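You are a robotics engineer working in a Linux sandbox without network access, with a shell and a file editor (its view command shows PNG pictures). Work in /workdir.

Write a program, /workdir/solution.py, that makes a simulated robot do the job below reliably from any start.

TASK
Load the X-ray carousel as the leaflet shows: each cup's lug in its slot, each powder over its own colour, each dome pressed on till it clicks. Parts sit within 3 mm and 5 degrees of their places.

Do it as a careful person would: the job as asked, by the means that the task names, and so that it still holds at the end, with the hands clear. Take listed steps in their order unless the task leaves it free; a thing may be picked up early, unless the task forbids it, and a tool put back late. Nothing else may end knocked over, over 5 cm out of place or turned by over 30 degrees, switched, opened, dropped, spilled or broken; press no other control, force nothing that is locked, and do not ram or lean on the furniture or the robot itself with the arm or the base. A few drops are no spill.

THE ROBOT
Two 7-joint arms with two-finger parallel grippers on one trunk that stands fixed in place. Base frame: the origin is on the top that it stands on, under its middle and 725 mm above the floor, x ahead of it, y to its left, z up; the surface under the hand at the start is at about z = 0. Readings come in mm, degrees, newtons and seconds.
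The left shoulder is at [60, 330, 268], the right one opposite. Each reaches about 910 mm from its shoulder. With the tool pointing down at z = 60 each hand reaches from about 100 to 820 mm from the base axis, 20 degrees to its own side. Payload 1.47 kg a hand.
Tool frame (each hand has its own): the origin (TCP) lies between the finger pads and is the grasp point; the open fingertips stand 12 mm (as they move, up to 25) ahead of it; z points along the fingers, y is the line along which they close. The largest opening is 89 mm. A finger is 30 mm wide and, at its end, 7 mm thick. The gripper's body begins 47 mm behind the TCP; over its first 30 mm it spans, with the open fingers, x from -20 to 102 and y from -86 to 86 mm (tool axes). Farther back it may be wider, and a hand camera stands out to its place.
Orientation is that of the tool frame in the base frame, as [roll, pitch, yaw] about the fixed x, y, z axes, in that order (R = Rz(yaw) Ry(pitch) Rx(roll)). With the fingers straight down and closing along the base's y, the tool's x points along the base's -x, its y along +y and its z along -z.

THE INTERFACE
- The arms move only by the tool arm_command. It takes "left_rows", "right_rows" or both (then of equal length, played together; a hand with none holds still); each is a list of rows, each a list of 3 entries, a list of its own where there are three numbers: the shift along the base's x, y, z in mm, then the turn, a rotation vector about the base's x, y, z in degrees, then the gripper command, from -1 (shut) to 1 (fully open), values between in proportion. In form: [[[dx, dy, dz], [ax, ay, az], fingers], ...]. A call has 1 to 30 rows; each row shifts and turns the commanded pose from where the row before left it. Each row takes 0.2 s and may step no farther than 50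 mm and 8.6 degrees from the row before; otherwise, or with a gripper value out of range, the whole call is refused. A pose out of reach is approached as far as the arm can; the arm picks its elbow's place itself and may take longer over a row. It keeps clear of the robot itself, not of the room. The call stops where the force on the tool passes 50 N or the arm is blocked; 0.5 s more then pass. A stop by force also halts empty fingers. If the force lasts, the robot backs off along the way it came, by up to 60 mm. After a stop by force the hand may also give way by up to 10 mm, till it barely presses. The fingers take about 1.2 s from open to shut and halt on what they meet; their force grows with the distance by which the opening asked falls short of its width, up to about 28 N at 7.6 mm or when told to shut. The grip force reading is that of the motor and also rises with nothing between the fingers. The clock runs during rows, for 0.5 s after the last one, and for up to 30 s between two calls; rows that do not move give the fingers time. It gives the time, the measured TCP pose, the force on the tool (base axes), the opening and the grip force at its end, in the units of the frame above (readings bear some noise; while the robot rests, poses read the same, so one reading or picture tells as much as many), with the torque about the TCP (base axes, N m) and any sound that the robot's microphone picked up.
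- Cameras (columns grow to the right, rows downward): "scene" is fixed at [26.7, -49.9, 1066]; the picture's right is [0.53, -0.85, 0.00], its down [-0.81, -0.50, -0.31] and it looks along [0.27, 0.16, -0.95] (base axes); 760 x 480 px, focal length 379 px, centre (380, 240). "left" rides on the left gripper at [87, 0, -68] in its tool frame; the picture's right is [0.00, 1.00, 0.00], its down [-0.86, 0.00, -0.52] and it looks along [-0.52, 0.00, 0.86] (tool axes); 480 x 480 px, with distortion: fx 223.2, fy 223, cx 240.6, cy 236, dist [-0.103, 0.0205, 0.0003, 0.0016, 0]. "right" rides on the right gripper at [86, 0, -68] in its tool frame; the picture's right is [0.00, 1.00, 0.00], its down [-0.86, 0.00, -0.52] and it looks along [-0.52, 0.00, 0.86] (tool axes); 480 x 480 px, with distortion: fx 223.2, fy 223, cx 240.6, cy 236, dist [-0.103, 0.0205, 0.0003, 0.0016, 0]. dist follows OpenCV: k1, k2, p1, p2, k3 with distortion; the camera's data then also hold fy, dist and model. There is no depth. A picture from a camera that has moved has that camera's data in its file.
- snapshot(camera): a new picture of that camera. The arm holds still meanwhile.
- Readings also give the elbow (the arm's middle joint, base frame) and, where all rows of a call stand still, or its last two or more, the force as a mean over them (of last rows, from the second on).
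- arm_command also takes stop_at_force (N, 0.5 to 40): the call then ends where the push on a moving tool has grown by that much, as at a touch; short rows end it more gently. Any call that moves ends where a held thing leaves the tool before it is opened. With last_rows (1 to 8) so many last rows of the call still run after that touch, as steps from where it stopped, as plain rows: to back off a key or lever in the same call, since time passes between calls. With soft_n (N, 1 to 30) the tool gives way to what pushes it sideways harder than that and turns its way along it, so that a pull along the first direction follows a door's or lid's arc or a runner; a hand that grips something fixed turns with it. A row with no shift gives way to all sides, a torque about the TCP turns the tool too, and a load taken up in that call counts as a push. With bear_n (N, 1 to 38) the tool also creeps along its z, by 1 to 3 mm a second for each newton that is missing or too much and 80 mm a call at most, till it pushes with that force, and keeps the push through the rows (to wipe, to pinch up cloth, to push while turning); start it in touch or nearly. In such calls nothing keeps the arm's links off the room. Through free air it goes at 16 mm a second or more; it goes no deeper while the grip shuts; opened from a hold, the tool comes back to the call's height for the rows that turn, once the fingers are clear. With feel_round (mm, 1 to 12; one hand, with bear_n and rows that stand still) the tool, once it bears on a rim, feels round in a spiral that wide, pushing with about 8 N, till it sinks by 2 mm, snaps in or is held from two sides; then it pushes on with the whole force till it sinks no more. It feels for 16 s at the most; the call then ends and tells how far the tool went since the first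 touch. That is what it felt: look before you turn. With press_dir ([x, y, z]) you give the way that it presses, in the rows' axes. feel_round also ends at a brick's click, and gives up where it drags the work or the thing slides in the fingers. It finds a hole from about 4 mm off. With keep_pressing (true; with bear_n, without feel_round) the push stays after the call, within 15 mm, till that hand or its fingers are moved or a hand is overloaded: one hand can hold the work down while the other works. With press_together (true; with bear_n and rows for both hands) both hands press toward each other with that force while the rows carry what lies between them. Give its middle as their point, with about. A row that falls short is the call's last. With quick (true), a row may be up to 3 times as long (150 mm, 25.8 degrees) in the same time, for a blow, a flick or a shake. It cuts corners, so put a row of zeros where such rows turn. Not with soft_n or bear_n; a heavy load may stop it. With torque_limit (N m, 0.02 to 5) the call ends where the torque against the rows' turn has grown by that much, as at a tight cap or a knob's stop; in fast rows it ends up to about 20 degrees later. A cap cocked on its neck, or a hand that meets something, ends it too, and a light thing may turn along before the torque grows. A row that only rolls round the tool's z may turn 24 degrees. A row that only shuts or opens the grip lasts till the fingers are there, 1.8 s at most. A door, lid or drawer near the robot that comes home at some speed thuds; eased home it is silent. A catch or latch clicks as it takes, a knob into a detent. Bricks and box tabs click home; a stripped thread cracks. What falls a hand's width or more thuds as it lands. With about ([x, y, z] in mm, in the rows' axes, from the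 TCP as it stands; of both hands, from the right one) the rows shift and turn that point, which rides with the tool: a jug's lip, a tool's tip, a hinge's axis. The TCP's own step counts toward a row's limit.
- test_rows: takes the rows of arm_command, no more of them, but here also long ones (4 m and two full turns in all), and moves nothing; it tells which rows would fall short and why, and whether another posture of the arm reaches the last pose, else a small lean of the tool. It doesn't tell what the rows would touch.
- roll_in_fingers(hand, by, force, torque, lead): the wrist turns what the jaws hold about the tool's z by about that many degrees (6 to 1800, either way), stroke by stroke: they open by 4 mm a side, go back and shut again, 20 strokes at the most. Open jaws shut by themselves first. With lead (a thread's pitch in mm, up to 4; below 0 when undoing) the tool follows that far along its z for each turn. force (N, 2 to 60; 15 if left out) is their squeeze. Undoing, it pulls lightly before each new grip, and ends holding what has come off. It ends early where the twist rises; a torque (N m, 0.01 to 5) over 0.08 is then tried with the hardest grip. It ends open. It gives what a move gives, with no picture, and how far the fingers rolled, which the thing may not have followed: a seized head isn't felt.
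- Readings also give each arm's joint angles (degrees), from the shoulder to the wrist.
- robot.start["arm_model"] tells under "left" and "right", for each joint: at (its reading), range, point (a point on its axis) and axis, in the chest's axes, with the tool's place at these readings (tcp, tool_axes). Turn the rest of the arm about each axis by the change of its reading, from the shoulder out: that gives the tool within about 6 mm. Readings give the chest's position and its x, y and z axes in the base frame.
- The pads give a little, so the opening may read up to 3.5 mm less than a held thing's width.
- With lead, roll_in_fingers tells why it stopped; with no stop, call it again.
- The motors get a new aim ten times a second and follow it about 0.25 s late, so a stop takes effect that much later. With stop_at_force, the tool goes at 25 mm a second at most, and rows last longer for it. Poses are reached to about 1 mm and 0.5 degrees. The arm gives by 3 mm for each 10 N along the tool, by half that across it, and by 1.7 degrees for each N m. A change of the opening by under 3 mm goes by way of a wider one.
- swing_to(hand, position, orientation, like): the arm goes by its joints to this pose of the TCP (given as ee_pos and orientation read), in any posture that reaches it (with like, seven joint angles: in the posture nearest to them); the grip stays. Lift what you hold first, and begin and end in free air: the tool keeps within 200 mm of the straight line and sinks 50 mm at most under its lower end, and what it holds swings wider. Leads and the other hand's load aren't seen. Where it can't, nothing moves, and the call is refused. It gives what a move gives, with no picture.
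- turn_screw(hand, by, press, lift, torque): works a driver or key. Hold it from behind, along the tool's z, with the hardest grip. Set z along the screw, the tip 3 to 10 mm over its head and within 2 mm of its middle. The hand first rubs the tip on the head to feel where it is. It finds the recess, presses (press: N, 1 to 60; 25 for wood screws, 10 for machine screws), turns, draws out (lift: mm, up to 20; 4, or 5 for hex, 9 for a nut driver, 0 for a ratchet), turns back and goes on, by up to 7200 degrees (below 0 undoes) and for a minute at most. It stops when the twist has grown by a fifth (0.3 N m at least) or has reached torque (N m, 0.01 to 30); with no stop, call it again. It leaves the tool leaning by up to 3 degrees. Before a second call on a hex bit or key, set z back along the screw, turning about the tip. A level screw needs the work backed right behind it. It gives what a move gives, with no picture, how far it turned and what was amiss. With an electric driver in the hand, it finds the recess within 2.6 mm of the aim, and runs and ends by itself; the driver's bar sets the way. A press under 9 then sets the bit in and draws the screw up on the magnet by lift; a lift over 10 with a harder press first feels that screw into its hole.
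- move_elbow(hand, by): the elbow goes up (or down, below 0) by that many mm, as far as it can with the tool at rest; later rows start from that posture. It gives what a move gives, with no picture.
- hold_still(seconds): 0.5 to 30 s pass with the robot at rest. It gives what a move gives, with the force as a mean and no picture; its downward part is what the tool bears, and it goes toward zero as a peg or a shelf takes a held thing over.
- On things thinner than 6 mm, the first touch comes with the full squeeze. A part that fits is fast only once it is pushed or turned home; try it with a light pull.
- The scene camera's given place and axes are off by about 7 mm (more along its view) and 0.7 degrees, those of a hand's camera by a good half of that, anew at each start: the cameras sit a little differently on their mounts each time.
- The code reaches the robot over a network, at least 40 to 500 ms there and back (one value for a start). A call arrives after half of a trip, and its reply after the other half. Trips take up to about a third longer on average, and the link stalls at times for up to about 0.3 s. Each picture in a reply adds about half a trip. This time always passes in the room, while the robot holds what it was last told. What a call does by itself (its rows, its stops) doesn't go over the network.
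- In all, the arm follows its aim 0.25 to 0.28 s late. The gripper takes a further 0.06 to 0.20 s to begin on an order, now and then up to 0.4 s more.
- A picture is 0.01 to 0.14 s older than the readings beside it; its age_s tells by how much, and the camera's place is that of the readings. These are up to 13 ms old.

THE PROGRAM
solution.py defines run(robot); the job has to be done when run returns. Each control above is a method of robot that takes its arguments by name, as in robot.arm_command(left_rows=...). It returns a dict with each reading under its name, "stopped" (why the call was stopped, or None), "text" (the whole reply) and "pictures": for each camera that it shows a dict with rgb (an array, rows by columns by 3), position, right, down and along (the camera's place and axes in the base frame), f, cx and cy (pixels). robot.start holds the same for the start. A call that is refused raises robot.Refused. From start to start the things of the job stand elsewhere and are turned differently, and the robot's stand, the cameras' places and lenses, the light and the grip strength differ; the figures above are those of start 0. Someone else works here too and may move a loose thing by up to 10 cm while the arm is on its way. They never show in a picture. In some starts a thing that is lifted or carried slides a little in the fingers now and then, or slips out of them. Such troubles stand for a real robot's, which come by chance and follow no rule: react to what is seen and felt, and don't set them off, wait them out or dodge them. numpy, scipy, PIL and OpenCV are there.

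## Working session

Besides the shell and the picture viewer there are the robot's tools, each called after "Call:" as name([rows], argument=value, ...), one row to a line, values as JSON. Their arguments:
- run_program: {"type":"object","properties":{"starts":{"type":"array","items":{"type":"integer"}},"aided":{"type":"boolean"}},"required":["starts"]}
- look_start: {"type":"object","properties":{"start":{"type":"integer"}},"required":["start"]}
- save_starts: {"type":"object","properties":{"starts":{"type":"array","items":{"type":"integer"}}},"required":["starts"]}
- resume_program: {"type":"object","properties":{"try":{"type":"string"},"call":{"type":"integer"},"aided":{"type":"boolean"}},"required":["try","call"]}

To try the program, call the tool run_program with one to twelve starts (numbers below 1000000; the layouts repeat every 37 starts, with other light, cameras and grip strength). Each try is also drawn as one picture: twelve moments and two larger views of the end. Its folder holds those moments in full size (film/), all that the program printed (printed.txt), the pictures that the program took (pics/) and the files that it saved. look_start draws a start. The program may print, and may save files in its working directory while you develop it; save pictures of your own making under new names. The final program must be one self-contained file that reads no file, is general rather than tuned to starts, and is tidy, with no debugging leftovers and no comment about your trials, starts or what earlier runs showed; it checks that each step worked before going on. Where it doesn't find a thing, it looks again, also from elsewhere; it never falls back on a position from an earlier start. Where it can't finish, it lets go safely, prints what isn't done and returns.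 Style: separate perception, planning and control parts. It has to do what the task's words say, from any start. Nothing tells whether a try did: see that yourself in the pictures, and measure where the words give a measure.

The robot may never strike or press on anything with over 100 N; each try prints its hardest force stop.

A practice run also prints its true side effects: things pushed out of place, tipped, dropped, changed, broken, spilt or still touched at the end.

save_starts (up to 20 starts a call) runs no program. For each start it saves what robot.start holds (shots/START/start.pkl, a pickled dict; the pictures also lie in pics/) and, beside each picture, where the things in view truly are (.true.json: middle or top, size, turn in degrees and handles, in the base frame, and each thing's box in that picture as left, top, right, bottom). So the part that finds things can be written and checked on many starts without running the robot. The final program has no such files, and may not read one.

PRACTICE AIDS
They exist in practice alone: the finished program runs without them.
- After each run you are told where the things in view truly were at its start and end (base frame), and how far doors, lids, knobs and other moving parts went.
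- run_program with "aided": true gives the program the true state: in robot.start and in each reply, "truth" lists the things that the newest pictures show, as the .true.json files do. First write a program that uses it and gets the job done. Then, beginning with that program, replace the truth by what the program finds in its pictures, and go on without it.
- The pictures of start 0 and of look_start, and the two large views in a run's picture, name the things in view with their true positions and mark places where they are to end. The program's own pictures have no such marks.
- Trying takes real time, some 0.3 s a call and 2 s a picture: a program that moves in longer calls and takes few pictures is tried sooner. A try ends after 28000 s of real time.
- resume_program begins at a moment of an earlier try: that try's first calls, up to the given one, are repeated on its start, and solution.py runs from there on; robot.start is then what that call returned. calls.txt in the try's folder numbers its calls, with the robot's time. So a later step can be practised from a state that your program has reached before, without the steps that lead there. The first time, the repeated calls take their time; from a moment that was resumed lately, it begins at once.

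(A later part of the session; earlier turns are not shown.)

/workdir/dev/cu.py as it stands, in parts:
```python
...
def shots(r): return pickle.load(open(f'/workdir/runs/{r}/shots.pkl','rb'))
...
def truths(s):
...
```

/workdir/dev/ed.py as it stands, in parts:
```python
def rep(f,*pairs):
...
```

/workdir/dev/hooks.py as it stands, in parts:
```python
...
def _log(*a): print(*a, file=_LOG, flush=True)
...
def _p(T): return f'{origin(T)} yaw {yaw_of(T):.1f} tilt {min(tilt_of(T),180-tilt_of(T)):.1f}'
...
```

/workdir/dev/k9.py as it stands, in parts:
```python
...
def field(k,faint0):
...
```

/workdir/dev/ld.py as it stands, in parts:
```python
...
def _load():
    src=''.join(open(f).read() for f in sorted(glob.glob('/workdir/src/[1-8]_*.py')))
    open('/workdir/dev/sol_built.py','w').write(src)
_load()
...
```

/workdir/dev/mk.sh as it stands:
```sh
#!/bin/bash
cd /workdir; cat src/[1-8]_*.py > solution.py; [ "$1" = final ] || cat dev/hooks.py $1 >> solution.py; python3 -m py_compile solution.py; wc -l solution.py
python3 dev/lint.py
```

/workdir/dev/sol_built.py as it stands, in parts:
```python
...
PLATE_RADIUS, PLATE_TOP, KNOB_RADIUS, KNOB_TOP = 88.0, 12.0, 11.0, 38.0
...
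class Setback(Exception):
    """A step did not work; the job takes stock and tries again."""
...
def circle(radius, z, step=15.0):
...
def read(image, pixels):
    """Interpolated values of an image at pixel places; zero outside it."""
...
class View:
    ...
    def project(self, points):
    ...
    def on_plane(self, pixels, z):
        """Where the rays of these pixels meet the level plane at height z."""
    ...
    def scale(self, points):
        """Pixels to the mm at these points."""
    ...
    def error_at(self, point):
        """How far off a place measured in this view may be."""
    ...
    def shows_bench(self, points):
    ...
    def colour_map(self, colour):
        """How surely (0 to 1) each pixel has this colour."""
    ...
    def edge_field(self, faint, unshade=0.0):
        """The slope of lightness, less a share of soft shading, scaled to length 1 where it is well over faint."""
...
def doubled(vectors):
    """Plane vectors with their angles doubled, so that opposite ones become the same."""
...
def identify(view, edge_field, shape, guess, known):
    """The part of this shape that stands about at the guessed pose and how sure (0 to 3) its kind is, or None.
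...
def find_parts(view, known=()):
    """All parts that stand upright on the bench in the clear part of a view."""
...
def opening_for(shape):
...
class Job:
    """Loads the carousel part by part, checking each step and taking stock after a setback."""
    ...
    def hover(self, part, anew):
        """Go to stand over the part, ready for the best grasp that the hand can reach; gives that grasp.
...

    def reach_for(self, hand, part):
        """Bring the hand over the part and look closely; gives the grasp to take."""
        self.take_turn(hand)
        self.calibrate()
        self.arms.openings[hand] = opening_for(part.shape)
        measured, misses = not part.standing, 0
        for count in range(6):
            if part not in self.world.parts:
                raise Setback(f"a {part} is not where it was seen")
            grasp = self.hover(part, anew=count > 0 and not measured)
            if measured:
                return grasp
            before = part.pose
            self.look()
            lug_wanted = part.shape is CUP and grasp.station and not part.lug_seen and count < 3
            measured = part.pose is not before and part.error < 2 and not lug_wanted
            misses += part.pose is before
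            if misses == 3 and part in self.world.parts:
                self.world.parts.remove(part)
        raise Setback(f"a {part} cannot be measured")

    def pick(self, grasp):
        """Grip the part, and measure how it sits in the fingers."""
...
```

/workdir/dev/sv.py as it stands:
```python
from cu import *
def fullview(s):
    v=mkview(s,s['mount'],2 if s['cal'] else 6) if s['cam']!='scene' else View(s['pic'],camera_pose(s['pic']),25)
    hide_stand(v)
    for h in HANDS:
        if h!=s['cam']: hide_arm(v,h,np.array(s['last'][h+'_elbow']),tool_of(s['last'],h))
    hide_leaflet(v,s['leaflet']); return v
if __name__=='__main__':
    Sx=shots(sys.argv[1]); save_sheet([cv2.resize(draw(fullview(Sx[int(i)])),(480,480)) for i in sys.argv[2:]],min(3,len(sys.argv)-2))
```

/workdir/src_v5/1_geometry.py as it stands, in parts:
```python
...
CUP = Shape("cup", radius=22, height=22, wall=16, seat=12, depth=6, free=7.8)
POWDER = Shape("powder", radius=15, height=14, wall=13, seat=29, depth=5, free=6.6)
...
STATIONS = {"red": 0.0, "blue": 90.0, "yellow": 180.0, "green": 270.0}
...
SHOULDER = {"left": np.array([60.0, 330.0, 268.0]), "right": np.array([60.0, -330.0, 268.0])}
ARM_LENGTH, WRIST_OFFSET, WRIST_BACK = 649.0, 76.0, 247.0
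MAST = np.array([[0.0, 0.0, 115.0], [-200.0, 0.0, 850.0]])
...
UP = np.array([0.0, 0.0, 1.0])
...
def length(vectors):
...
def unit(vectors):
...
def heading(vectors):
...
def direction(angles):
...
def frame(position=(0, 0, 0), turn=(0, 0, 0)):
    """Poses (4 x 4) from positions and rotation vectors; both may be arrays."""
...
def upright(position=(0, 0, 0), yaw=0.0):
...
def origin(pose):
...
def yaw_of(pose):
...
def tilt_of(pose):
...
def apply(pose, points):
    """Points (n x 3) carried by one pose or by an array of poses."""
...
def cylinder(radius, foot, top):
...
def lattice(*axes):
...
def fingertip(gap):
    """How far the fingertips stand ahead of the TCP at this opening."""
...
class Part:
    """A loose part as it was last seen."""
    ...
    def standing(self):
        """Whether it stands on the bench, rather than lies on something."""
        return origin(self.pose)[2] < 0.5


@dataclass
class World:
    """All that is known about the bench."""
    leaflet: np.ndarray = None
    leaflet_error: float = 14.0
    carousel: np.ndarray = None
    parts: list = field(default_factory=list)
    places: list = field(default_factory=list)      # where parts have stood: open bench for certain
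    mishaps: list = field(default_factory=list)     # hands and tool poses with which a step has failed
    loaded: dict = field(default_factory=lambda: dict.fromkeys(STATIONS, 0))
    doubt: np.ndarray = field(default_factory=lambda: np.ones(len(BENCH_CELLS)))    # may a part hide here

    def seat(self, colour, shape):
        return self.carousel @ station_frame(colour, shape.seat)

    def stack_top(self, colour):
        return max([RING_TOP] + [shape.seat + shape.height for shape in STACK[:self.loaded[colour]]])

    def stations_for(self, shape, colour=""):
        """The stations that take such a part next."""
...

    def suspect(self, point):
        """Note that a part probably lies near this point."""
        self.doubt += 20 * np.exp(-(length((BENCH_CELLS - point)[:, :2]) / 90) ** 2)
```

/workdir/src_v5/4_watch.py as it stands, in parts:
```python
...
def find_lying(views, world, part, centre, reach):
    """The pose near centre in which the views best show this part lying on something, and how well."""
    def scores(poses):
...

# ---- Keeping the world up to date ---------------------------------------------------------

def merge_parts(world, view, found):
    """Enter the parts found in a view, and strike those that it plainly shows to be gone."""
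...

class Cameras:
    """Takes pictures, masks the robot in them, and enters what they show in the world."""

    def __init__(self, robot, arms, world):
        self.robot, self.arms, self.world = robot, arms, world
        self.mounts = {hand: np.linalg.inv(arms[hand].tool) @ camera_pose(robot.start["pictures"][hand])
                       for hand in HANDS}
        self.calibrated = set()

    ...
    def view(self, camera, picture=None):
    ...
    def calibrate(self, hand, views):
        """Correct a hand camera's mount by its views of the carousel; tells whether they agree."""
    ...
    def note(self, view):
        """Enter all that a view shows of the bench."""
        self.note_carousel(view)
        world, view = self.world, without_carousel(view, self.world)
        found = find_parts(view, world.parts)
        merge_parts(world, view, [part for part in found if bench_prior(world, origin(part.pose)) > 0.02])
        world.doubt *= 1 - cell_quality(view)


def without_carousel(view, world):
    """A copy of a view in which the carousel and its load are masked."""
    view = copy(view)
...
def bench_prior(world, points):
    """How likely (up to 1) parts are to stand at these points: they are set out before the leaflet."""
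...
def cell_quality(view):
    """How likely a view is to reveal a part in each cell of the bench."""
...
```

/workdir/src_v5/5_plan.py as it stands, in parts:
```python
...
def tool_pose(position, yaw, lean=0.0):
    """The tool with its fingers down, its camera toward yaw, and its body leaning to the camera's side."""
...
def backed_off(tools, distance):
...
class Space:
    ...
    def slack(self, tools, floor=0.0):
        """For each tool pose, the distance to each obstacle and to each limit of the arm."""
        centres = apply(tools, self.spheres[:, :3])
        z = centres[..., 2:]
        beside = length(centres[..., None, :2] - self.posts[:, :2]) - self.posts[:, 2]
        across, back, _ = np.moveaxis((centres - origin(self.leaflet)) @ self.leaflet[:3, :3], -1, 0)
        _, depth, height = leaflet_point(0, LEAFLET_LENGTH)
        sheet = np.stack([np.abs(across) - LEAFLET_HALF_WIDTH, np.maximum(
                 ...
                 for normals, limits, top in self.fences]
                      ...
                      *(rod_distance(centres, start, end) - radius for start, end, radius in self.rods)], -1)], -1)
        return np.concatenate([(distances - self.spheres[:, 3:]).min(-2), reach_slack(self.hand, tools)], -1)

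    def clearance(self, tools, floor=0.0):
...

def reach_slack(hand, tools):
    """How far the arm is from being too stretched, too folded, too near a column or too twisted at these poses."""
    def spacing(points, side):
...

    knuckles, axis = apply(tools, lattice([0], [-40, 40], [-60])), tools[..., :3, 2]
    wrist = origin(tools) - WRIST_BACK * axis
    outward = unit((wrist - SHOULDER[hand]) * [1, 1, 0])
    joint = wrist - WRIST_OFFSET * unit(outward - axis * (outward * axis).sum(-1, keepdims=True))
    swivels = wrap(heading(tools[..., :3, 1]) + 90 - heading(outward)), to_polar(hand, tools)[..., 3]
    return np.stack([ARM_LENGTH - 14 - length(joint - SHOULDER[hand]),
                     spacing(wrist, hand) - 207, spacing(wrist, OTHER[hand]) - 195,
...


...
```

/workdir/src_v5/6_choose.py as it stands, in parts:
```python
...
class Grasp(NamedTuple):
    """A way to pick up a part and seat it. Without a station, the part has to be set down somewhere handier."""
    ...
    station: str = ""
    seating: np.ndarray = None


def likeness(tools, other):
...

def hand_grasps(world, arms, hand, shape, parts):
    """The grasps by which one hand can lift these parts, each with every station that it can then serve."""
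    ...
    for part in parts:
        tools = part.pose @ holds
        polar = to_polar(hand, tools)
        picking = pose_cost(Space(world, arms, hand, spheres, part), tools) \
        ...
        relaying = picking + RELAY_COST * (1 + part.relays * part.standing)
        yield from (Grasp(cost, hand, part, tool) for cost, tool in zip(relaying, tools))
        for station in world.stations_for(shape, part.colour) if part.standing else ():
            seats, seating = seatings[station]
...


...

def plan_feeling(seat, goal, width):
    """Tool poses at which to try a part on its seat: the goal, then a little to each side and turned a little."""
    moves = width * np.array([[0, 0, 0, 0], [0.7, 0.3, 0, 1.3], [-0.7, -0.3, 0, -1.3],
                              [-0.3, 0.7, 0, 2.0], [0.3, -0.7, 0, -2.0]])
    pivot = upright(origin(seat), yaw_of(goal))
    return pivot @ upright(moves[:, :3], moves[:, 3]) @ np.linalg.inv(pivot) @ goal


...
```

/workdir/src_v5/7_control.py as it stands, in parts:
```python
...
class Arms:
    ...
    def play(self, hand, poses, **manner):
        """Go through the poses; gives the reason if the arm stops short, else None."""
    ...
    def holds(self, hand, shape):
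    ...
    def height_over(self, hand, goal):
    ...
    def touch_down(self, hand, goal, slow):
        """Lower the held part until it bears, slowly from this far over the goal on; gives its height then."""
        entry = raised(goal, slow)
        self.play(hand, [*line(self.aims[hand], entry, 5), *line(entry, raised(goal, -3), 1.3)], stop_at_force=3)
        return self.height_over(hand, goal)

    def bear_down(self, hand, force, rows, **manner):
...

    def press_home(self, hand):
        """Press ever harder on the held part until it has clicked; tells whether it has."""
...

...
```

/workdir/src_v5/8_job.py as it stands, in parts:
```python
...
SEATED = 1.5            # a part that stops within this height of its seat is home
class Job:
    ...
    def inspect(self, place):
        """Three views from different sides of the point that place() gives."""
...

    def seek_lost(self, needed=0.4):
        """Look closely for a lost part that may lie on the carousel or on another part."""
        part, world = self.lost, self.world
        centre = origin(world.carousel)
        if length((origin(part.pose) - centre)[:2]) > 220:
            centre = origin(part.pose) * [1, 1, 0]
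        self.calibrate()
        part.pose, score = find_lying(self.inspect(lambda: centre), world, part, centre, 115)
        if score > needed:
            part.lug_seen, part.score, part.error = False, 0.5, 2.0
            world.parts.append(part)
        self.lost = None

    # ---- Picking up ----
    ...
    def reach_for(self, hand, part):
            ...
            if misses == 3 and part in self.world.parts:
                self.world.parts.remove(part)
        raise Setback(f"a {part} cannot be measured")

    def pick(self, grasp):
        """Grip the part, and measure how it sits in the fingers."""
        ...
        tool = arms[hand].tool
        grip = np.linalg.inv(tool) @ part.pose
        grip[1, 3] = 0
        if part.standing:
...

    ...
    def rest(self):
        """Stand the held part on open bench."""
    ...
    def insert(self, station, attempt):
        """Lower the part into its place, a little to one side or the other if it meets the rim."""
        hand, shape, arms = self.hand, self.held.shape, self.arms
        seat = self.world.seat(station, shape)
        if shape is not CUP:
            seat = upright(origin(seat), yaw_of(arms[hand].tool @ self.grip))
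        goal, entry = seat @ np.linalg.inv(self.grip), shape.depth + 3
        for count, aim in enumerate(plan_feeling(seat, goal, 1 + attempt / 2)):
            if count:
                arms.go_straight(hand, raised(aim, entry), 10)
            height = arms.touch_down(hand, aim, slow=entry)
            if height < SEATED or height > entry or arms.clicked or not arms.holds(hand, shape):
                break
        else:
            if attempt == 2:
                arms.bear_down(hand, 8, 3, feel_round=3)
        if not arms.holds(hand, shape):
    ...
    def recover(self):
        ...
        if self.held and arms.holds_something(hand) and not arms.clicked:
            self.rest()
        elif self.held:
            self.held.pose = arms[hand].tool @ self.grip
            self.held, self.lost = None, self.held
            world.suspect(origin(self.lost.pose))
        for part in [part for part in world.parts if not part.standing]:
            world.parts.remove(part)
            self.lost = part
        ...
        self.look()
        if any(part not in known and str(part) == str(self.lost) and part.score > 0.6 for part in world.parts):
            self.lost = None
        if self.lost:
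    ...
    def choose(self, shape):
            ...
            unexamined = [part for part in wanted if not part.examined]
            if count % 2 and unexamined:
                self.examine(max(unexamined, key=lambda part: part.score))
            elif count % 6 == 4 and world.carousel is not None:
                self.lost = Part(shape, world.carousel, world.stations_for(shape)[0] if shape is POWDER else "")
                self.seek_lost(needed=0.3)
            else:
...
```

```bash
cd /workdir && cat dev/ed.py && cat > dev/x.py <<'E'
import sys; sys.path.insert(0,'/workdir/dev')
from ed import *
# elbow
rep('1_geometry.py','ARM_LENGTH, WRIST_OFFSET, WRIST_BACK = 649.0, 76.0, 247.0','UPPER_ARM, FOREARM, ELBOW_RADIUS, WRIST_OFFSET, WRIST_BACK = 297.0, 352.0, 95.0, 76.0, 247.0',
'''        return origin(self.pose)[2] < 0.5
''','''        return origin(self.pose)[2] < 0.5

    @property
    def tipped(self):
        """Whether it stands on its edge or on its head."""
        return tilt_of(self.pose) > 60
''',
'''    loaded: dict = field(''','''    traces: dict = field(default_factory=dict)      # where each colour was last seen on the bench
    loaded: dict = field(''')
rep('5_plan.py','''        return np.concatenate([(distances - self.spheres[:, 3:]).min(-2), reach_slack(self.hand, tools)], -1)
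''','''        normals, limits, _ = self.fences[0]
        elbow = (limits - elbow_place(self.hand, tools) @ normals.T).min(-1, keepdims=True) - ELBOW_RADIUS
        return np.concatenate([(distances - self.spheres[:, 3:]).min(-2), elbow, reach_slack(self.hand, tools)], -1)
''',
'''def reach_slack(hand, tools):
''','''def arm_span(hand, tools):
    """The level way that the arm points at these tool poses, and the span from its shoulder to its forearm's end."""
    axis = tools[..., :3, 2]
    wrist = origin(tools) - WRIST_BACK * axis - SHOULDER[hand]
    outward = unit(wrist * [1, 1, 0])
    return outward, wrist - WRIST_OFFSET * unit(outward - axis * (outward * axis).sum(-1, keepdims=True))


def elbow_place(hand, tools):
    """Where, in plan, the raised elbow is at these tool poses."""
    outward, span = arm_span(hand, tools)
    bend = (UPPER_ARM ** 2 + length(span) ** 2 - FOREARM ** 2) / (2 * UPPER_ARM * length(span))
    rise = np.arctan2(span[..., 2], (span * outward).sum(-1)) + np.arccos(bend.clip(-1, 1))
    return SHOULDER[hand] + UPPER_ARM * np.cos(rise)[..., None] * outward


def reach_slack(hand, tools):
''',
'''    knuckles, axis = apply(tools, lattice([0], [-40, 40], [-60])), tools[..., :3, 2]
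    wrist = origin(tools) - WRIST_BACK * axis
    outward = unit((wrist - SHOULDER[hand]) * [1, 1, 0])
    joint = wrist - WRIST_OFFSET * unit(outward - axis * (outward * axis).sum(-1, keepdims=True))
''','''    knuckles, wrist = apply(tools, lattice([0], [-40, 40], [-60])), origin(backed_off(tools, WRIST_BACK))
    outward, span = arm_span(hand, tools)
''',
'ARM_LENGTH - 14 - length(joint - SHOULDER[hand])','UPPER_ARM + FOREARM - 14 - length(span)')
# sweep
rep('6_choose.py','''def plan_feeling(seat, goal, width):
    """Tool poses at which to try a part on its seat: the goal, then a little to each side and turned a little."""
    moves = width * np.array([[0, 0, 0, 0], [0.7, 0.3, 0, 1.3], [-0.7, -0.3, 0, -1.3],
                              [-0.3, 0.7, 0, 2.0], [0.3, -0.7, 0, -2.0]])
    pivot = upright(origin(seat), yaw_of(goal))
    return pivot @ upright(moves[:, :3], moves[:, 3]) @ np.linalg.inv(pivot) @ goal
''','''def plan_feeling(goal, attempt):
    """Tool poses at which to try a part on its seat: the goal, then to each side, wider with each attempt."""
    sides = direction(yaw_of(goal) + 45 * attempt + np.array([20, 200, 110, 290]))
    return [goal, *frame((0.8 + 0.35 * attempt) * sides) @ goal]
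''')
rep('7_control.py','''    def press_home(self, hand):''','''    def wiggle(self, hand):
        """Turn the held part to and fro while bearing lightly on it, so that it finds its way in."""
        aim, angles = self.aims[hand], np.r_[3.5 * np.sin(np.linspace(0, 2 * np.pi, 21)), np.zeros(5)]
        self.play(hand, upright(origin(aim), angles) @ frame(-origin(aim)) @ aim, bear_n=2, press_dir=[0, 0, -1])

    def press_home(self, hand):''')
rep('8_job.py','plan_feeling(seat, goal, 1 + attempt / 2)','plan_feeling(goal, attempt)',
'''            height = arms.touch_down(hand, aim, slow=entry)
            if height < SEATED or height > entry or arms.clicked or not arms.holds(hand, shape):
                break
''','''            arms.touch_down(hand, aim, slow=entry)
            if shape is CUP and on_rim():
                arms.wiggle(hand, origin(seat))
            if not on_rim():
                break
''',
'''        hand, shape, arms = self.hand, self.held.shape, self.arms
        seat = self.world.seat(station, shape)
''','''        def on_rim():
            return SEATED <= arms.height_over(hand, goal) <= entry and arms.holds(hand, shape) and not arms.clicked

        hand, shape, arms = self.hand, self.held.shape, self.arms
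        seat = self.world.seat(station, shape)
''')
rep('7_control.py','def wiggle(self, hand):','def wiggle(self, hand, pivot):',
'''        aim, angles = self.aims[hand], np.r_[3.5 * np.sin(np.linspace(0, 2 * np.pi, 21)), np.zeros(5)]
        self.play(hand, upright(origin(aim), angles) @ frame(-origin(aim)) @ aim, bear_n=2, press_dir=[0, 0, -1])
''','''        angles = np.r_[3.5 * np.sin(np.linspace(0, 2 * np.pi, 21)), np.zeros(5)]
        self.play(hand, upright(pivot, angles) @ frame(-pivot) @ self.aims[hand], bear_n=2, press_dir=[0, 0, -1])
''',
'slowly from this far over the goal on; gives its height then."""','slowly from this far over the goal on."""',
'''stop_at_force=3)
        return self.height_over(hand, goal)
''','''stop_at_force=3)
''')
# tipped powders
rep('4_watch.py','''# ---- Keeping the world up to date''','''# ---- Powders that may have tipped over in a fall -----------------------------------------

def spot_colour(view, colour):
    """Where on the bench a view shows a lone patch of this colour that is about a powder's size, or None."""
    patches = cv2.morphologyEx(np.uint8(view.colour_map(colour) * view.bench > 0.5), cv2.MORPH_CLOSE, np.ones((9, 9)))
    _, _, boxes, middles = cv2.connectedComponentsWithStats(patches)
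    points = view.on_plane(middles, POWDER.radius)
    widths, areas = boxes[:, 2:4].max(1) / view.scale(points), boxes[:, 4] / view.scale(points) ** 2
    fitting = (view.scale(points) > 0.3) & (widths > 18) & (widths < 60) & (areas > 110)
    return min(points[fitting] * [1, 1, 0], key=view.error_at, default=None)


def colour_fit(view, colour, poses):
    """The share (up to 1) of a colour in the view that a powder's top and band account for at each of these poses."""
    top = lattice(*[np.arange(-3, 4) * 3.4] * 2, [13.4])
    top = top[length(top[:, :2]) < 12.85]
    band = cylinder(POWDER.radius, 6.9, 9.9)
    normals = np.vstack([np.tile(UP, (len(top), 1)), unit(band * [1, 1, 0])])
    sides = unit(np.cross(normals, [0.3, 0.5, 0.8]))
    pixels, along, across = (view.project(apply(poses, np.vstack([top, band]) + 0.034 * step))
                             for step in (0, sides, np.cross(normals, sides)))
    areas = np.maximum(-1e4 * np.linalg.det(np.stack([along - pixels, across - pixels], -1)), 0)
    coloured = view.colour_map(colour) * view.bench
    (left, upper), (right, lower) = np.percentile(pixels, [0, 100], axis=(0, 1)).clip(0).astype(int)
    return (areas * read(2 * coloured - view.bench, pixels)).sum(1) / (coloured[upper:lower, left:right].sum() + 50)


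def find_fallen(views, colour, centre):
    """The pose of a powder that stands on its foot, edge or head near centre, and how well the views show it."""
    def best(poses):
        return max(zip(poses, np.mean([colour_fit(view, colour, poses) for view in views], 0)), key=lambda pair: pair[1])

    half = POWDER.height / 2 * UP
    on_edge = upright(POWDER.radius * UP, np.arange(0, 360, 15.0)) @ frame(turn=[0, 90, 0])
    stances = np.array([frame(half), frame(half, [180, 0, 0]), *on_edge]) @ frame(-half)
    pose, _ = best((frame(centre + lattice(*[np.arange(-15, 16, 2)] * 2, [0]))[:, None] @ stances).reshape(-1, 4, 4))
    moves = lattice(*[np.arange(-2, 2.1, 0.5)] * 2, [0], np.arange(-10, 11, 2))
    return best(upright(origin(pose) + moves[:, :3], moves[:, 3]) @ frame(-origin(pose)) @ pose)


# ---- Keeping the world up to date''',
'''        world.doubt *= 1 - cell_quality(view)
''','''        world.traces |= {colour: point for colour in STATIONS if (point := spot_colour(view, colour)) is not None}
        world.doubt *= 1 - cell_quality(view)
''')
rep('6_choose.py','''    seating: np.ndarray = None
''','''    seating: np.ndarray = None
    footing: np.ndarray = None      # for a tipped part: the bench, in the tool's frame, as it is set down
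''',
'''def hand_grasps(''','''def righting_holds(part):
    """Tool poses that take a tipped powder across its width, and the footing that goes with each.

    The tool sets the powder down at another lean, so that it comes from its head to its edge, or from that to its foot.
    """
    if tilt_of(part.pose) > 135:
        ways, off_centre, depth = lattice(np.arange(0, 360, 10), [-48], [36]), 7.8, -0.7
    else:
        ways, off_centre, depth = [[0, 0, -48], [0, 12, -36], [0, 24, -24], [180, -12, 36], [180, -24, 24]], 0, 3
    yaws, first_leans, last_leans = np.transpose(ways)
    middle = origin(part.pose @ frame(POWDER.height / 2 * UP))
    to_tcp = frame([off_centre, 0, depth - fingertip(2 * POWDER.radius)])
    return (tool_pose(middle, heading(part.pose[:3, 2]) + yaws, first_leans) @ to_tcp,
            np.linalg.inv(tool_pose(POWDER.radius * UP, 0, last_leans) @ to_tcp))


def hand_grasps(''',
'''        tools = part.pose @ holds
''','''        tools, footings = righting_holds(part) if part.tipped else (part.pose @ holds, [None] * len(holds))
''',
'''        yield from (Grasp(cost, hand, part, tool) for cost, tool in zip(relaying, tools))
''','''        yield from (Grasp(cost, hand, part, tool, footing=footing)
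                    for cost, tool, footing in zip(relaying, tools, footings))
''')
rep('8_job.py','''    def seek_lost(self, needed=0.4):
        """Look closely for a lost part that may lie on the carousel or on another part."""
        part, world = self.lost, self.world
        centre = origin(world.carousel)
        if length((origin(part.pose) - centre)[:2]) > 220:
            centre = origin(part.pose) * [1, 1, 0]
        self.calibrate()
        part.pose, score = find_lying(self.inspect(lambda: centre), world, part, centre, 115)
        if score > needed:
            part.lug_seen, part.score, part.error = False, 0.5, 2.0
            world.parts.append(part)
        self.lost = None
''','''    def follow_trace(self, part):
        """See how a fallen powder stands where its colour last showed on the bench; tells whether it is there."""
        world = self.world
        views = [without_carousel(view, world) for view in self.inspect(lambda: world.traces[part.colour])]
        pose, score = find_fallen(views, part.colour, world.traces.pop(part.colour))
        if score > 0.6:
            world.parts = [other for other in world.parts if length(origin(other.pose) - origin(pose)) > 30]
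            world.regain(part, pose)
        return score > 0.6

    def seek_lost(self, needed=0.4):
        """Look closely for a lost part that may have tipped over, or lie on the carousel or on another part."""
        part, world = self.lost, self.world
        self.calibrate()
        if not (part.colour in world.traces and self.follow_trace(part)):
            centre = origin(world.carousel)
            if length((origin(part.pose) - centre)[:2]) > 220:
                centre = origin(part.pose) * [1, 1, 0]
            pose, score = find_lying(self.inspect(lambda: centre), world, part, centre, 115)
            if score > needed:
                world.regain(part, pose)
        self.lost = None
''',
'''        grip = np.linalg.inv(tool) @ part.pose
''','''        grip = grasp.footing if part.tipped else np.linalg.inv(tool) @ part.pose
''',
'''        self.world.parts.remove(part)
        self.held, self.grip = part, grip
''','''        self.world.parts.remove(part)
        self.world.traces.pop(part.colour, None)
        self.held, self.grip = part, grip
''',
'''        if any(part not in known and str(part) == str(self.lost) and part.score > 0.6 for part in world.parts):
''','''        if any(part not in known and str(part) == str(self.lost) and part.score > 0.6 and not part.colour
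               for part in world.parts):
''',
'''            if count % 2 and unexamined:''','''            colours = sorted(world.stations_for(shape), key=world.traces.__contains__) if shape is POWDER else [""]
            if count % 2 and unexamined:''',
'''            elif count % 6 == 4 and world.carousel is not None:
                self.lost = Part(shape, world.carousel, world.stations_for(shape)[0] if shape is POWDER else "")
''','''            elif count % 6 in ((0, 2, 4) if colours[-1] in world.traces else (4,)) and world.carousel is not None:
                self.lost = Part(shape, world.carousel, colours[-1])
''',
'''        else:
            self.rest()

    def load_all''','''        else:
            self.rest()
            if grasp.footing is not None:
                self.world.traces[part.colour] = origin(part.pose)
                self.follow_trace(part)

    def load_all''')
rep('1_geometry.py','''    def suspect(self, point):''','''    def regain(self, part, pose):
        """Enter a lost part that has been found at this pose."""
        part.pose, part.lug_seen, part.score, part.error = pose, False, 0.5, 2.0
        self.parts.append(part)

    def suspect(self, point):''')
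E
python3 dev/x.py; dev/mk.sh; cat > dev/q6.py <<'E'
from sv import *
S=shots('025_start277')
def V(i):
    s=S[i]; return without_carousel(fullview(s),World(s['leaflet'],carousel=s['carousel'],loaded=s['loaded']))
for i in (52,53,96,93,94,95,72,79): print(i,S[i]['cam'],[(c,spot_colour(V(i),c)) for c in STATIONS if spot_colour(V(i),c) is not None])
for ids in ((52,53,96),(93,94,95),(52,),(96,)):
    t=time.time(); P,sc=find_fallen([V(i) for i in ids],'green',spot_colour(V(ids[0]),'green')); print(ids,origin(P@frame([0,0,7])),tilt_of(P),heading(P[:3,2]),round(sc,2),round(time.time()-t,1))
E
cd dev; python3 q6.py; (python3 p1.py 0 19 > /tmp/a & python3 p1.py 19 37 > /tmp/b; wait; cat /tmp/a /tmp/b)
```

```text
def rep(f,*pairs):
    p='/workdir/src/'+f; s=open(p).read()
    for a,b in zip(pairs[::2],pairs[1::2]):
        assert a in s,(f,a[:60]); s=s.replace(a,b)
    open(p,'w').write(s)
def cut(f,start,end,new):
    p='/workdir/src/'+f; s=open(p).read(); i=s.index(start); j=s.index(end,i+1) if end else len(s)
    open(p,'w').write(s[:i]+new+s[j:])
2202 solution.py
long lines: [993]
52 left [('green', array([377.66, -12.71,   0.  ]))]
53 left [('green', array([377.35, -12.75,   0.  ]))]
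96 right [('green', array([377.23, -12.29,   0.  ]))]
93 right [('green', array([382.21, -11.11,   0.  ]))]
94 right [('green', array([379.08, -10.98,   0.  ]))]
95 right [('green', array([377.89, -13.38,   0.  ]))]
72 scene [('yellow', array([405.87,  90.25,   0.  ])), ('green', array([473.06, 183.21,   0.  ]))]
79 right []
(52, 53, 96) [376.31 -12.43  15.  ] 89.99999999999999 9.0 0.83 0.8
(93, 94, 95) [377.14 -12.14  15.  ] 89.99999999999999 8.0 0.77 0.7
(52,) [377.12 -12.48  15.  ] 89.99999999999999 6.000000000000001 0.9 0.2
(96,) [376.39 -12.51  15.  ] 89.99999999999999 9.0 0.86 0.2
0 60 -20 l l l6 l l6 l l6 l l l l 0.2 1.2
1 60 -20 l l l l[c[64,221]30] l l l l l-12 l l r r6 0.1 1.1
2 20 -60 l r12 r-24 l-18 l-6 r6 r6 r24 r r r l 0.2 1.1
3 40 -50 l l l-6 l-24 r r r r[p[118,-400]36] r r l l r18 0.1 1.3
4 -20 -60 l r r-24 r r r r r r r r 0.1 1.0
5 60 -10 l l l l18 l l l l l l l l 0.1 1.3
6 60 -10 l l l l l l12 l24 l[p[161,326]30] l l l l l12 0.2 1.1
7 -20 -60 l l r r12 r r r r r r r 0.1 1.1
8 20 -60 l l r r[c[102,62]24] r r r r12 r12 r r r r6 0.3 1.1
9 -20 -60 l l r r[c[50,-217]24] r r r r r r r r l24 0.1 1.1
10 60 -20 l l l6 l[c[135,426]24] l l l l l6 l l l l6 0.2 1.2
11 60 -20 l l l-12 l[c[73,213]24] l l l l l l l r r24 0.2 1.2
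12 -20 -60 l l r6 r-18 r r r r r r r6 r6 0.1 1.0
13 60 0 l l l-6 l l l l l l l l l 0.1 1.2
14 60 -20 l l l l-12 l l l l l l r r24 0.3 1.2
15 60 -20 l l l l l l l l-6 l l l l12 0.1 1.1
16 60 20 l l l l[c[164,292]24] l l l l12 l l l 0.1 0.9
17 60 -20 l l l l18 l l r r18 r r l l-24 0.1 1.0
18 60 20 l l l l[c[817,337]-18] l l l l6 r r l l12 l-12 0.1 1.2
19 60 -20 l l l l l l l r r r l 0.2 1.4
20 50 -40 l l l-6 l[c[257,379]-6] l-12 l l r12 r24 r r l r6 0.2 1.1
21 50 -40 l l l-12 l l l l r12 r r r12 l-6 0.4 1.4
22 60 20 l l l l l l6 r r r l l6 l-18 0.2 1.2
23 40 -50 l l6 l-18 l18 l l r12 r12 r r r6 l-6 0.2 1.0
24 60 -10 l l l-6 l[c[49,450]24] l-12 l l l6 l12 l l l12 l6 0.3 1.3
25 60 -10 l l l l l l l l l l24 l24 0.2 1.4
26 10 -60 r r r[c[80,-134]6] r-24 l-18 r r r18 r12 r r r12 r18 0.6 0.9
27 0 -60 r r r-6 r-18 r r12 r[p[115,-253]36] r r r r-6 r12 0.1 1.1
28 50 -40 l l6 l l6 l l l r r r r l 0.1 1.2
29 60 -10 l l l l-12 l l r l24 l l l l6 0.2 1.0
30 60 20 l l l-12 l24 l12 l l6 l l l6 l12 0.6 1.0
31 10 -60 l l l l18 l r r-6 r6 r r l6 r24 0.1 1.3
32 60 20 l l l l-12 l l l12 l24 l l l l24 0.4 1.0
33 60 -30 l l l l l l l l l l l6 l6 0.1 1.2
34 60 -10 l l l6 l18 l l l12 l-6 l l r l24 0.1 1.1
35 30 -60 l l l6 l-12 l-6 r r r18 r r l6 l18 0.2 1.1
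36 60 -30 l l l18 l l l24 r6 r r6 l l 0.1 1.2
```

```bash
cd /workdir && cat > dev/x.py <<'E'
import sys; sys.path.insert(0,'/workdir/dev')
from ed import *
rep('4_watch.py','''        world.traces |= {colour: point for colour in STATIONS if (point := spot_colour(view, colour)) is not None}
''','''        for colour in STATIONS if world.carousel is not None else ():
            for point in colour_patches(view, colour):
                if length(point - origin(world.carousel)) > PLATE_RADIUS + 4 + view.error:
                    world.traces[colour] = point
''',
'''def spot_colour(view, colour):
    """Where on the bench a view shows a lone patch of this colour that is about a powder's size, or None."""''','''def colour_patches(view, colour):
    """The places on the bench where a view shows a lone patch of this colour that is about a powder's size."""''',
'''    fitting = (view.scale(points) > 0.3) & (widths > 18) & (widths < 60) & (areas > 110)
    return min(points[fitting] * [1, 1, 0], key=view.error_at, default=None)
''','''    return points[(view.scale(points) > 0.3) & (widths > 18) & (widths < 60) & (areas > 110)] * [1, 1, 0]
''',
'''        return max(zip(poses, np.mean([colour_fit(view, colour, poses) for view in views], 0)), key=lambda pair: pair[1])
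''','''        scores = np.mean([colour_fit(view, colour, poses) for view in views], 0)
        return poses[scores.argmax()], scores.max()
''')
E
python3 dev/x.py; dev/mk.sh; cat > dev/q6.py <<'E'
from sv import *
bad=[];good=0;sc=[];ff=[];N=0
for f in sorted(glob.glob('/workdir/runs/025_*/shots.pkl'))[int(sys.argv[1])::2]:
  r=f.split('/')[3]; S=shots(r)
  for i,s in enumerate(S[:100]):
    if s['held'] or 'pick' in s['tag'] or s['carousel'] is None: continue
    v=fullview(s); v.error=25 if s['cam']=='scene' else 0 if s['cal'] else 12; N+=1
    C=S[min(i+1,len(S)-1)]['carousel']; w=World(s['leaflet'],carousel=C,loaded=S[min(i+1,len(S)-1)]['loaded']); v=without_carousel(v,w); T=truths(s)
    for c in STATIONS:
        for p in colour_patches(v,c):
            if length(p-origin(C))<=92+v.error: continue
            t=[t for t in T if t['kind']==c and length(t['xy']-p[:2])<15+v.error]
            if not t: bad.append(f"{r[-3:]}:{i}{s['cam'][0]} {c[0]} {((p-origin(w.leaflet))@w.leaflet[:3,:3])[:2].round()} s{v.scale(p):.1f}"); continue
            good+=1
            if s['cal'] and v.scale(p)>.85 and t[0]['tilt']<5 and ('reach_for' in s['tag'] or good%4==0):
                P=upright([*t[0]['xy'],0]); res=identify(v,doubled(v.edge_field(faint=0.008)),POWDER,P,[])
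                if res: sc.append(res[0].score)
                if v.shows_bench(p+circle(22,10)).all(): Q,q=find_fallen([v],c,p); ff.append([q,tilt_of(Q),length(origin(Q)-origin(P))])
print(N,good,len(bad),*bad[:30]); print(len(sc),np.sort(sc)[:12]); ff=np.array(ff); print(len(ff),np.sort(ff[:,0])[:8],np.median(ff[:,0]),(ff[:,1]>1).sum(),np.sort(ff[:,2])[-8:])
E
cd dev; (python3 q6.py 0 > /tmp/a & python3 q6.py 1 > /tmp/b; wait; cat /tmp/a /tmp/b)
```

```text
2205 solution.py
long lines: []
207 141 38 260:0l g [ 247. -368.] s0.5 260:2l r [ 252. -174.] s0.6 260:7l y [123. -84.] s0.9 260:8l b [-407.   95.] s0.6 260:8l b [-447.  132.] s0.5 260:15l b [ 204. -234.] s0.9 260:22l b [ 197. -225.] s0.6 260:26l r [ 266. -160.] s0.7 262:3l r [ 335. -421.] s0.4 262:3l y [ 481. -280.] s0.3 262:3l g [ 341. -246.] s0.4 262:11l b [ 292. -165.] s0.4 262:18r y [ 491. -267.] s1.0 262:19r y [ 491. -267.] s1.0 262:38r r [ 342. -414.] s0.5 262:39r r [ 369. -411.] s1.4 262:54l b [-598.  293.] s0.4 265:10l b [-406.  103.] s0.9 265:19l b [ -76. -326.] s0.8 265:19l g [  59. -322.] s0.7 265:30l r [ 253. -347.] s0.5 265:43l r [ 256. -349.] s0.6 265:55l r [98. 30.] s0.8 269:7l b [ 155. -308.] s0.4 269:10l y [ 253. -142.] s0.5 269:11l r [ 105. -219.] s0.4 269:11l b [ 144. -302.] s0.4 269:13l r [ 104. -218.] s0.4 269:13l b [ 143. -302.] s0.4 269:13l g [ -68. -417.] s0.5
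48 [0.58 0.62 0.62 0.67 0.69 0.71 0.72 0.74 0.75 0.76 0.76 0.76]
48 [0.79 0.8  0.8  0.8  0.8  0.8  0.8  0.81] 0.8574480266065136 0 [0.83 0.92 0.93 0.94 0.95 1.08 1.18 1.39]
253 234 60 261:6l b [ 180. -128.] s0.6 261:13r r [ 261. -273.] s0.5 261:13r y [-100. -381.] s1.2 261:13r g [ 194. -249.] s0.6 261:29r y [ -91. -385.] s0.7 261:30r y [ -78. -387.] s0.5 261:36r y [-711. -307.] s0.3 261:36r y [-717. -343.] s0.3 261:55l y [-470.  164.] s1.1 263:10r b [-553.   95.] s0.3 263:13r b [ 301. -155.] s1.0 263:13r g [ 207. -431.] s0.5 263:19r b [-414.  140.] s0.7 263:21r b [-417.  141.] s0.7 263:34r g [ 200. -429.] s0.5 267:6l r [ 330. -341.] s0.5 267:11l g [  98. -306.] s0.5 267:18l b [-298.  227.] s0.5 267:19s y [-395.  288.] s0.5 267:19s y [-428.  287.] s0.5 267:20l b [-455.  372.] s0.4 267:36r r [ 333. -343.] s0.6 275:3l b [160. -55.] s0.6 275:3l y [ 479. -177.] s0.4 275:6l y [ 490. -161.] s0.4 275:7l r [ 252. -215.] s0.6 275:7l b [156. -62.] s0.8 275:11l g [ 235. -367.] s0.5 275:15l b [180. -70.] s0.6 275:16l b [180. -70.] s0.6
51 [0.62 0.64 0.66 0.68 0.69 0.69 0.71 0.72 0.72 0.74 0.74 0.75]
49 [0.78 0.78 0.78 0.79 0.79 0.79 0.8  0.8 ] 0.8518470915187333 0 [1.22 1.25 1.33 1.36 1.57 1.63 1.68 1.72]
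```

```bash
cd /workdir && cat > dev/q7.py <<'E'
from sv import *
S=shots('025_start277')
for i in (52,96):
    v=fullview(S[i]); print(i,[(str(p),round(p.score,2),round(v.scale(origin(p.pose)),2)) for p in find_parts(v) if p.colour=='green'])
sc=[]
for f in sorted(glob.glob('/workdir/runs/02[45]_*/shots.pkl')):
  r=f.split('/')[3]; S=shots(r)
  for i,s in enumerate(S[:100]):
    if s['tag'][-2:]==['reach_for','look'] and 4<=sum(s['loaded'].values())<8:
        v=fullview(s); aim=origin(backed_off(v.tool,-100)); T=[t for t in truths(s) if t['kind'] in STATIONS and length(t['xy']-aim[:2])<50 and t['tilt']<5 and t['centre'][2]<9]
        if T:
            res=identify(v,doubled(v.edge_field(faint=0.008)),POWDER,upright([*T[0]['xy'],0]),[]); sc.append((round(float(res[0].score),2) if res else 0,r[-3:],i))
print(len(sc),sorted(sc)[:8])
E
cd dev; python3 q7.py
```

```text
52 [('green powder', np.float64(0.72), np.float64(1.0))]
96 [('green powder', np.float64(0.57), np.float64(1.11))]
109 [(0.52, '225', 36), (0.53, '212', 33), (0.55, '228', 44), (0.58, '276', 19), (0.6, '254', 25), (0.61, '230', 25), (0.62, '265', 36), (0.62, '265', 48)]
```

```bash
cd /workdir && cat > dev/x.py <<'E'
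import sys; sys.path.insert(0,'/workdir/dev')
from ed import *
rep('4_watch.py','''        merge_parts(world, view, [part for part in found if bench_prior(world, origin(part.pose)) > 0.02])
        for colour in STATIONS if world.carousel is not None else ():
            for point in colour_patches(view, colour):
                if length(point - origin(world.carousel)) > PLATE_RADIUS + 4 + view.error:
                    world.traces[colour] = point
''','''        merge_parts(world, view, [part for part in found
                                  if bench_prior(world, origin(part.pose)) > 0.02 and not looks_tipped(view, part)])
        if world.carousel is not None:
            merge_traces(world, view)
''',
'''class Cameras:''','''def merge_traces(world, view):
    """Enter where a view shows the powders' colours on open bench."""
    for colour in STATIONS:
        for point in colour_patches(view, colour):
            off_carousel = length(point - origin(world.carousel)) > PLATE_RADIUS + 4 + view.error
            if off_carousel and bench_prior(world, point) > 0.3:
                world.traces[colour] = point


class Cameras:''',
'''# ---- Keeping the world up to date''','''def looks_tipped(view, part):
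    """Whether a close view from well above shows that what seemed an upright powder is not."""
    place = origin(part.pose)
    telling = part.colour and part.error < 2 and unit(origin(view.pose) - place)[2] > 0.8 \\
        and view.shows_bench(place + circle(22, 10)).all()
    return telling and tilt_of(find_fallen([view], part.colour, place)[0]) > 60


# ---- Keeping the world up to date''')
E
python3 dev/x.py; dev/mk.sh; cat > dev/q7.py <<'E'
from sv import *
sc=[]
for f in sorted(glob.glob('/workdir/runs/02[45]_*/shots.pkl'))[int(sys.argv[1])::2]:
  r=f.split('/')[3]; S=shots(r)
  for i,s in enumerate(S[:100]):
    if s['cal'] and not s['held'] and 'pick' not in s['tag']:
        v=without_carousel(fullview(s),World(s['leaflet'],carousel=s['carousel'],loaded=s['loaded']))
        for t in truths(s):
            if t['kind'] in STATIONS and t['centre'][2]<16:
                p=np.array([*t['xy'],0]); e=v.error_at(p)
                if e<2 and v.shows_bench(p+circle(22,10)).all():
                    sc.append(1); tp=tilt_of(find_fallen([v],t['kind'],p)[0])>60
                    if tp or t['tilt']>5: print(r[-3:],i,t['kind'],t['tilt'],tp,unit(origin(v.pose)-p)[2].round(2),looks_tipped(v,Part(POWDER,upright(p),t['kind'],error=e)))
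print(len(sc))
E
cd dev; (python3 q7.py 0 > /tmp/a & python3 q7.py 1 > /tmp/b; wait; cat /tmp/a /tmp/b)
```

```text
2221 solution.py
long lines: []
101
277 52 green 90 True 0.75 False
277 53 green 90 True 0.9 True
277 54 green 90 True 0.9 True
277 64 green 90 True 0.9 True
277 65 green 90 True 0.9 True
277 96 green 90 True 0.89 True
132
```

```bash
cd /workdir && cat > dev/tip.py <<'E'
_load0 = Job.load; _TP = {}
def _tload(self, hand, part):
    if part.shape is POWDER and part.colour not in _TP and part.standing:
        _TP[part.colour] = 1
        self.reach_for(hand, part); true = part.pose
        flip = frame([0, 0, 14], [180, 0, 0]); part.pose = part.pose @ flip
        try: g = self.hover(part, False)
        except Setback:
            part.pose = true; _log('INJECT none'); return _load0(self, hand, part)
        _log('INJECT edge'); self.pick(g); self.rest()
        if len(_TP) % 2 == 0:
            self.world.traces[part.colour] = origin(part.pose)
            if self.follow_trace(part) and part.tipped:
                _log('INJECT head'); part.pose = part.pose @ flip; self.arms.openings[hand] = opening_for(POWDER)
                with suppress(Setback): self.pick(self.hover(part, False)); self.rest()
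        if part in self.world.parts: self.world.parts.remove(part)
        if len(_TP) != 3: self.lost = part
        raise Setback('injected tip')
    return _load0(self, hand, part)
Job.load = _tload
E
cat >> dev/hooks.py <<'E'
_ff = find_fallen
def find_fallen(views, colour, centre):
    P, sc = _ff(views, colour, centre)
    if len(views) > 1 or tilt_of(P) > 60: _log('FALLEN', len(views), colour, _p(P @ frame([0, 0, 7])), f'{tilt_of(P):.0f} score {sc:.2f}', [(t['centre'], t['tilt']) for t in _SPY.truth or [] if colour in t['name']])
    return P, sc
E
dev/mk.sh dev/tip.py
```

```text
2246 solution.py
long lines: []
```

Call:
run_program(starts=[264,278,287], aided=true)

```text
start 264: the program ran to its end; ended at 1394 s after 728 calls; force stops 0; side effects: none; picture: runs/028_start264/film.png
truly, at the start (base frame, mm): sample carousel middle [346.0, 186.0, 19.0], turned -142.0 degrees; sample cup middle [320.0, 367.0, 11.0], turned -45.0 degrees; blue powder sample middle [286.0, -3.0, 7.0], turned -134.0 degrees; sample cup middle [188.0, 665.0, 11.0], turned 32.0 degrees; red powder sample middle [375.0, 24.0, 7.0], turned -1.0 degrees; sample cup middle [169.0, 124.0, 11.0], turned 139.0 degrees; sample cup middle [109.0, 474.0, 11.0], turned -4.0 degrees; yellow powder sample middle [379.0, -157.0, 7.0], turned 5.0 degrees; sample dome middle [352.0, 463.0, 12.0], turned -3.0 degrees; sample dome middle [363.0, 638.0, 12.0], turned 70.0 degrees; sample dome middle [455.0, -4.0, 12.0], turned -32.0 degrees; sample dome middle [266.0, -160.0, 12.0], turned 173.0 degrees; leaflet middle [628.0, 144.0, 133.0], turned -96.0 degrees
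truly, at the end (base frame, mm): sample carousel middle [346.0, 187.0, 19.0], turned -143.0 degrees; sample cup middle [402.0, 179.0, 23.0], turned -8.0 degrees; blue powder sample middle [278.0, 26.0, 7.0], turned -41.0 degrees; sample cup middle [353.0, 243.0, 23.0], turned 82.0 degrees; red powder sample middle [339.0, 134.0, 36.0], turned -35.0 degrees; sample cup middle [289.0, 194.0, 23.0], turned 173.0 degrees; green powder sample middle [293.0, 193.0, 36.0], turned 23.0 degrees; sample cup middle [339.0, 131.0, 23.0], turned -98.0 degrees; yellow powder sample middle [353.0, 240.0, 36.0], turned 37.0 degrees; sample dome middle [352.0, 463.0, 12.0], turned -3.0 degrees; sample dome middle [363.0, 638.0, 12.0], turned 70.0 degrees; sample dome middle [455.0, -4.0, 12.0], turned -32.0 degrees; sample dome middle [266.0, -160.0, 12.0], turned 173.0 degrees
Setback: a cup is not where it was seen.
Setback: injected tip.
Setback: injected tip.
Setback: injected tip.
Setback: a yellow powder is not where it was seen.
Setback: the left hand has no free way.
Setback: the left hand has no free way.
Setback: a yellow powder is not where it was seen.
Stopping: not every powder could be put in its place.
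Not done: the dome at red, the powder at blue, the dome at blue, the dome at yellow, the dome at green.

start 278: the program ran to its end; ended at 1216 s after 530 calls; force stops 0; side effects: pressed on walls with the arm or base; picture: runs/028_start278/film.png
truly, at the start (base frame, mm): sample carousel middle [331.0, 187.0, 19.0], turned -97.0 degrees; sample cup middle [282.0, 518.0, 11.0], turned 117.0 degrees; blue powder sample middle [429.0, 52.0, 7.0], turned -13.0 degrees; sample cup middle [209.0, 545.0, 11.0], turned -103.0 degrees; red powder sample middle [380.0, -274.0, 7.0], turned 13.0 degrees; sample cup middle [172.0, 685.0, 11.0], turned 115.0 degrees; green powder sample middle [291.0, 51.0, 7.0], turned 1.0 degrees; sample cup middle [337.0, 382.0, 11.0], turned 19.0 degrees; yellow powder sample middle [106.0, -89.0, 7.0], turned 30.0 degrees; sample dome middle [161.0, 264.0, 12.0], turned 171.0 degrees; sample dome middle [384.0, 538.0, 12.0], turned -99.0 degrees; sample dome middle [397.0, -39.0, 12.0], turned -105.0 degrees; sample dome middle [434.0, -161.0, 12.0], turned -99.0 degrees; leaflet middle [594.0, 131.0, 133.0], turned -88.0 degrees
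truly, at the end (base frame, mm): sample carousel middle [331.0, 187.0, 19.0], turned -98.0 degrees; sample cup middle [297.0, 233.0, 23.0], turned 127.0 degrees; blue powder sample middle [307.0, 29.0, 7.0], turned -97.0 degrees; sample cup middle [286.0, 153.0, 23.0], turned -144.0 degrees; red powder sample middle [328.0, -199.0, 15.0], turned 45.0 degrees; sample cup middle [365.0, 141.0, 23.0], turned -53.0 degrees; green powder sample middle [289.0, 156.0, 36.0], turned 8.0 degrees; sample cup middle [376.0, 221.0, 23.0], turned 37.0 degrees; yellow powder sample middle [299.0, 230.0, 36.0], turned 7.0 degrees; sample dome middle [161.0, 264.0, 12.0], turned 171.0 degrees; sample dome middle [384.0, 538.0, 12.0], turned -99.0 degrees; sample dome middle [397.0, -39.0, 12.0], turned -105.0 degrees; sample dome middle [434.0, -161.0, 12.0], turned -99.0 degrees
Setback: injected tip.
Setback: injected tip.
Setback: injected tip.
Setback: a red powder is not where it was seen.
Stopping: not every powder could be put in its place.
Not done: the powder at red, the dome at red, the powder at blue, the dome at blue, the dome at yellow, the dome at green.

start 287: the program ran to its end; ended at 1015 s after 488 calls; force stops 0; side effects: none; picture: runs/028_start287/film.png
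truly, at the start (base frame, mm): sample carousel middle [258.0, -57.0, 19.0], turned -164.0 degrees; sample cup middle [201.0, 195.0, 11.0], turned 36.0 degrees; blue powder sample middle [403.0, -268.0, 7.0], turned -39.0 degrees; sample cup middle [467.0, 43.0, 11.0], turned 169.0 degrees; red powder sample middle [301.0, -240.0, 7.0], turned -169.0 degrees; sample cup middle [232.0, 436.0, 11.0], turned 93.0 degrees; green powder sample middle [400.0, -371.0, 7.0], turned -120.0 degrees; sample cup middle [419.0, 388.0, 11.0], turned 161.0 degrees; yellow powder sample middle [270.0, 103.0, 7.0], turned 0.0 degrees; sample dome middle [314.0, 476.0, 12.0], turned 14.0 degrees; sample dome middle [422.0, 118.0, 12.0], turned 36.0 degrees; sample dome middle [465.0, -170.0, 12.0], turned 7.0 degrees; sample dome middle [276.0, -390.0, 12.0], turned 30.0 degrees; leaflet middle [635.0, 4.0, 133.0], turned -94.0 degrees
truly, at the end (base frame, mm): sample carousel middle [258.0, -58.0, 19.0], turned -164.0 degrees; sample cup middle [307.0, -86.0, 23.0], turned -29.0 degrees; blue powder sample middle [304.0, -84.0, 36.0], turned -26.0 degrees; sample cup middle [208.0, -30.0, 23.0], turned 151.0 degrees; red powder sample middle [232.0, -104.0, 36.0], turned -112.0 degrees; sample cup middle [231.0, -108.0, 23.0], turned -120.0 degrees; green powder sample middle [211.0, -32.0, 36.0], turned -105.0 degrees; sample cup middle [285.0, -7.0, 23.0], turned 61.0 degrees; yellow powder sample middle [284.0, -11.0, 36.0], turned 2.0 degrees; sample dome middle [211.0, -32.0, 40.0], turned 5.0 degrees; sample dome middle [283.0, -11.0, 40.0], turned 28.0 degrees; sample dome middle [304.0, -84.0, 40.0], turned 8.0 degrees; sample dome middle [232.0, -104.0, 40.0], turned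 30.0 degrees
Setback: stopped in row 9 (left hand): the held thing left the tool.
Setback: a cup is not where it was seen.
Setback: injected tip.
Setback: stopped in row 6 (left hand): the held thing left the tool.
Setback: injected tip.
Setback: a red powder is not where it was seen.
Setback: injected tip.
Setback: a red powder is not where it was seen.
The carousel is loaded.
```

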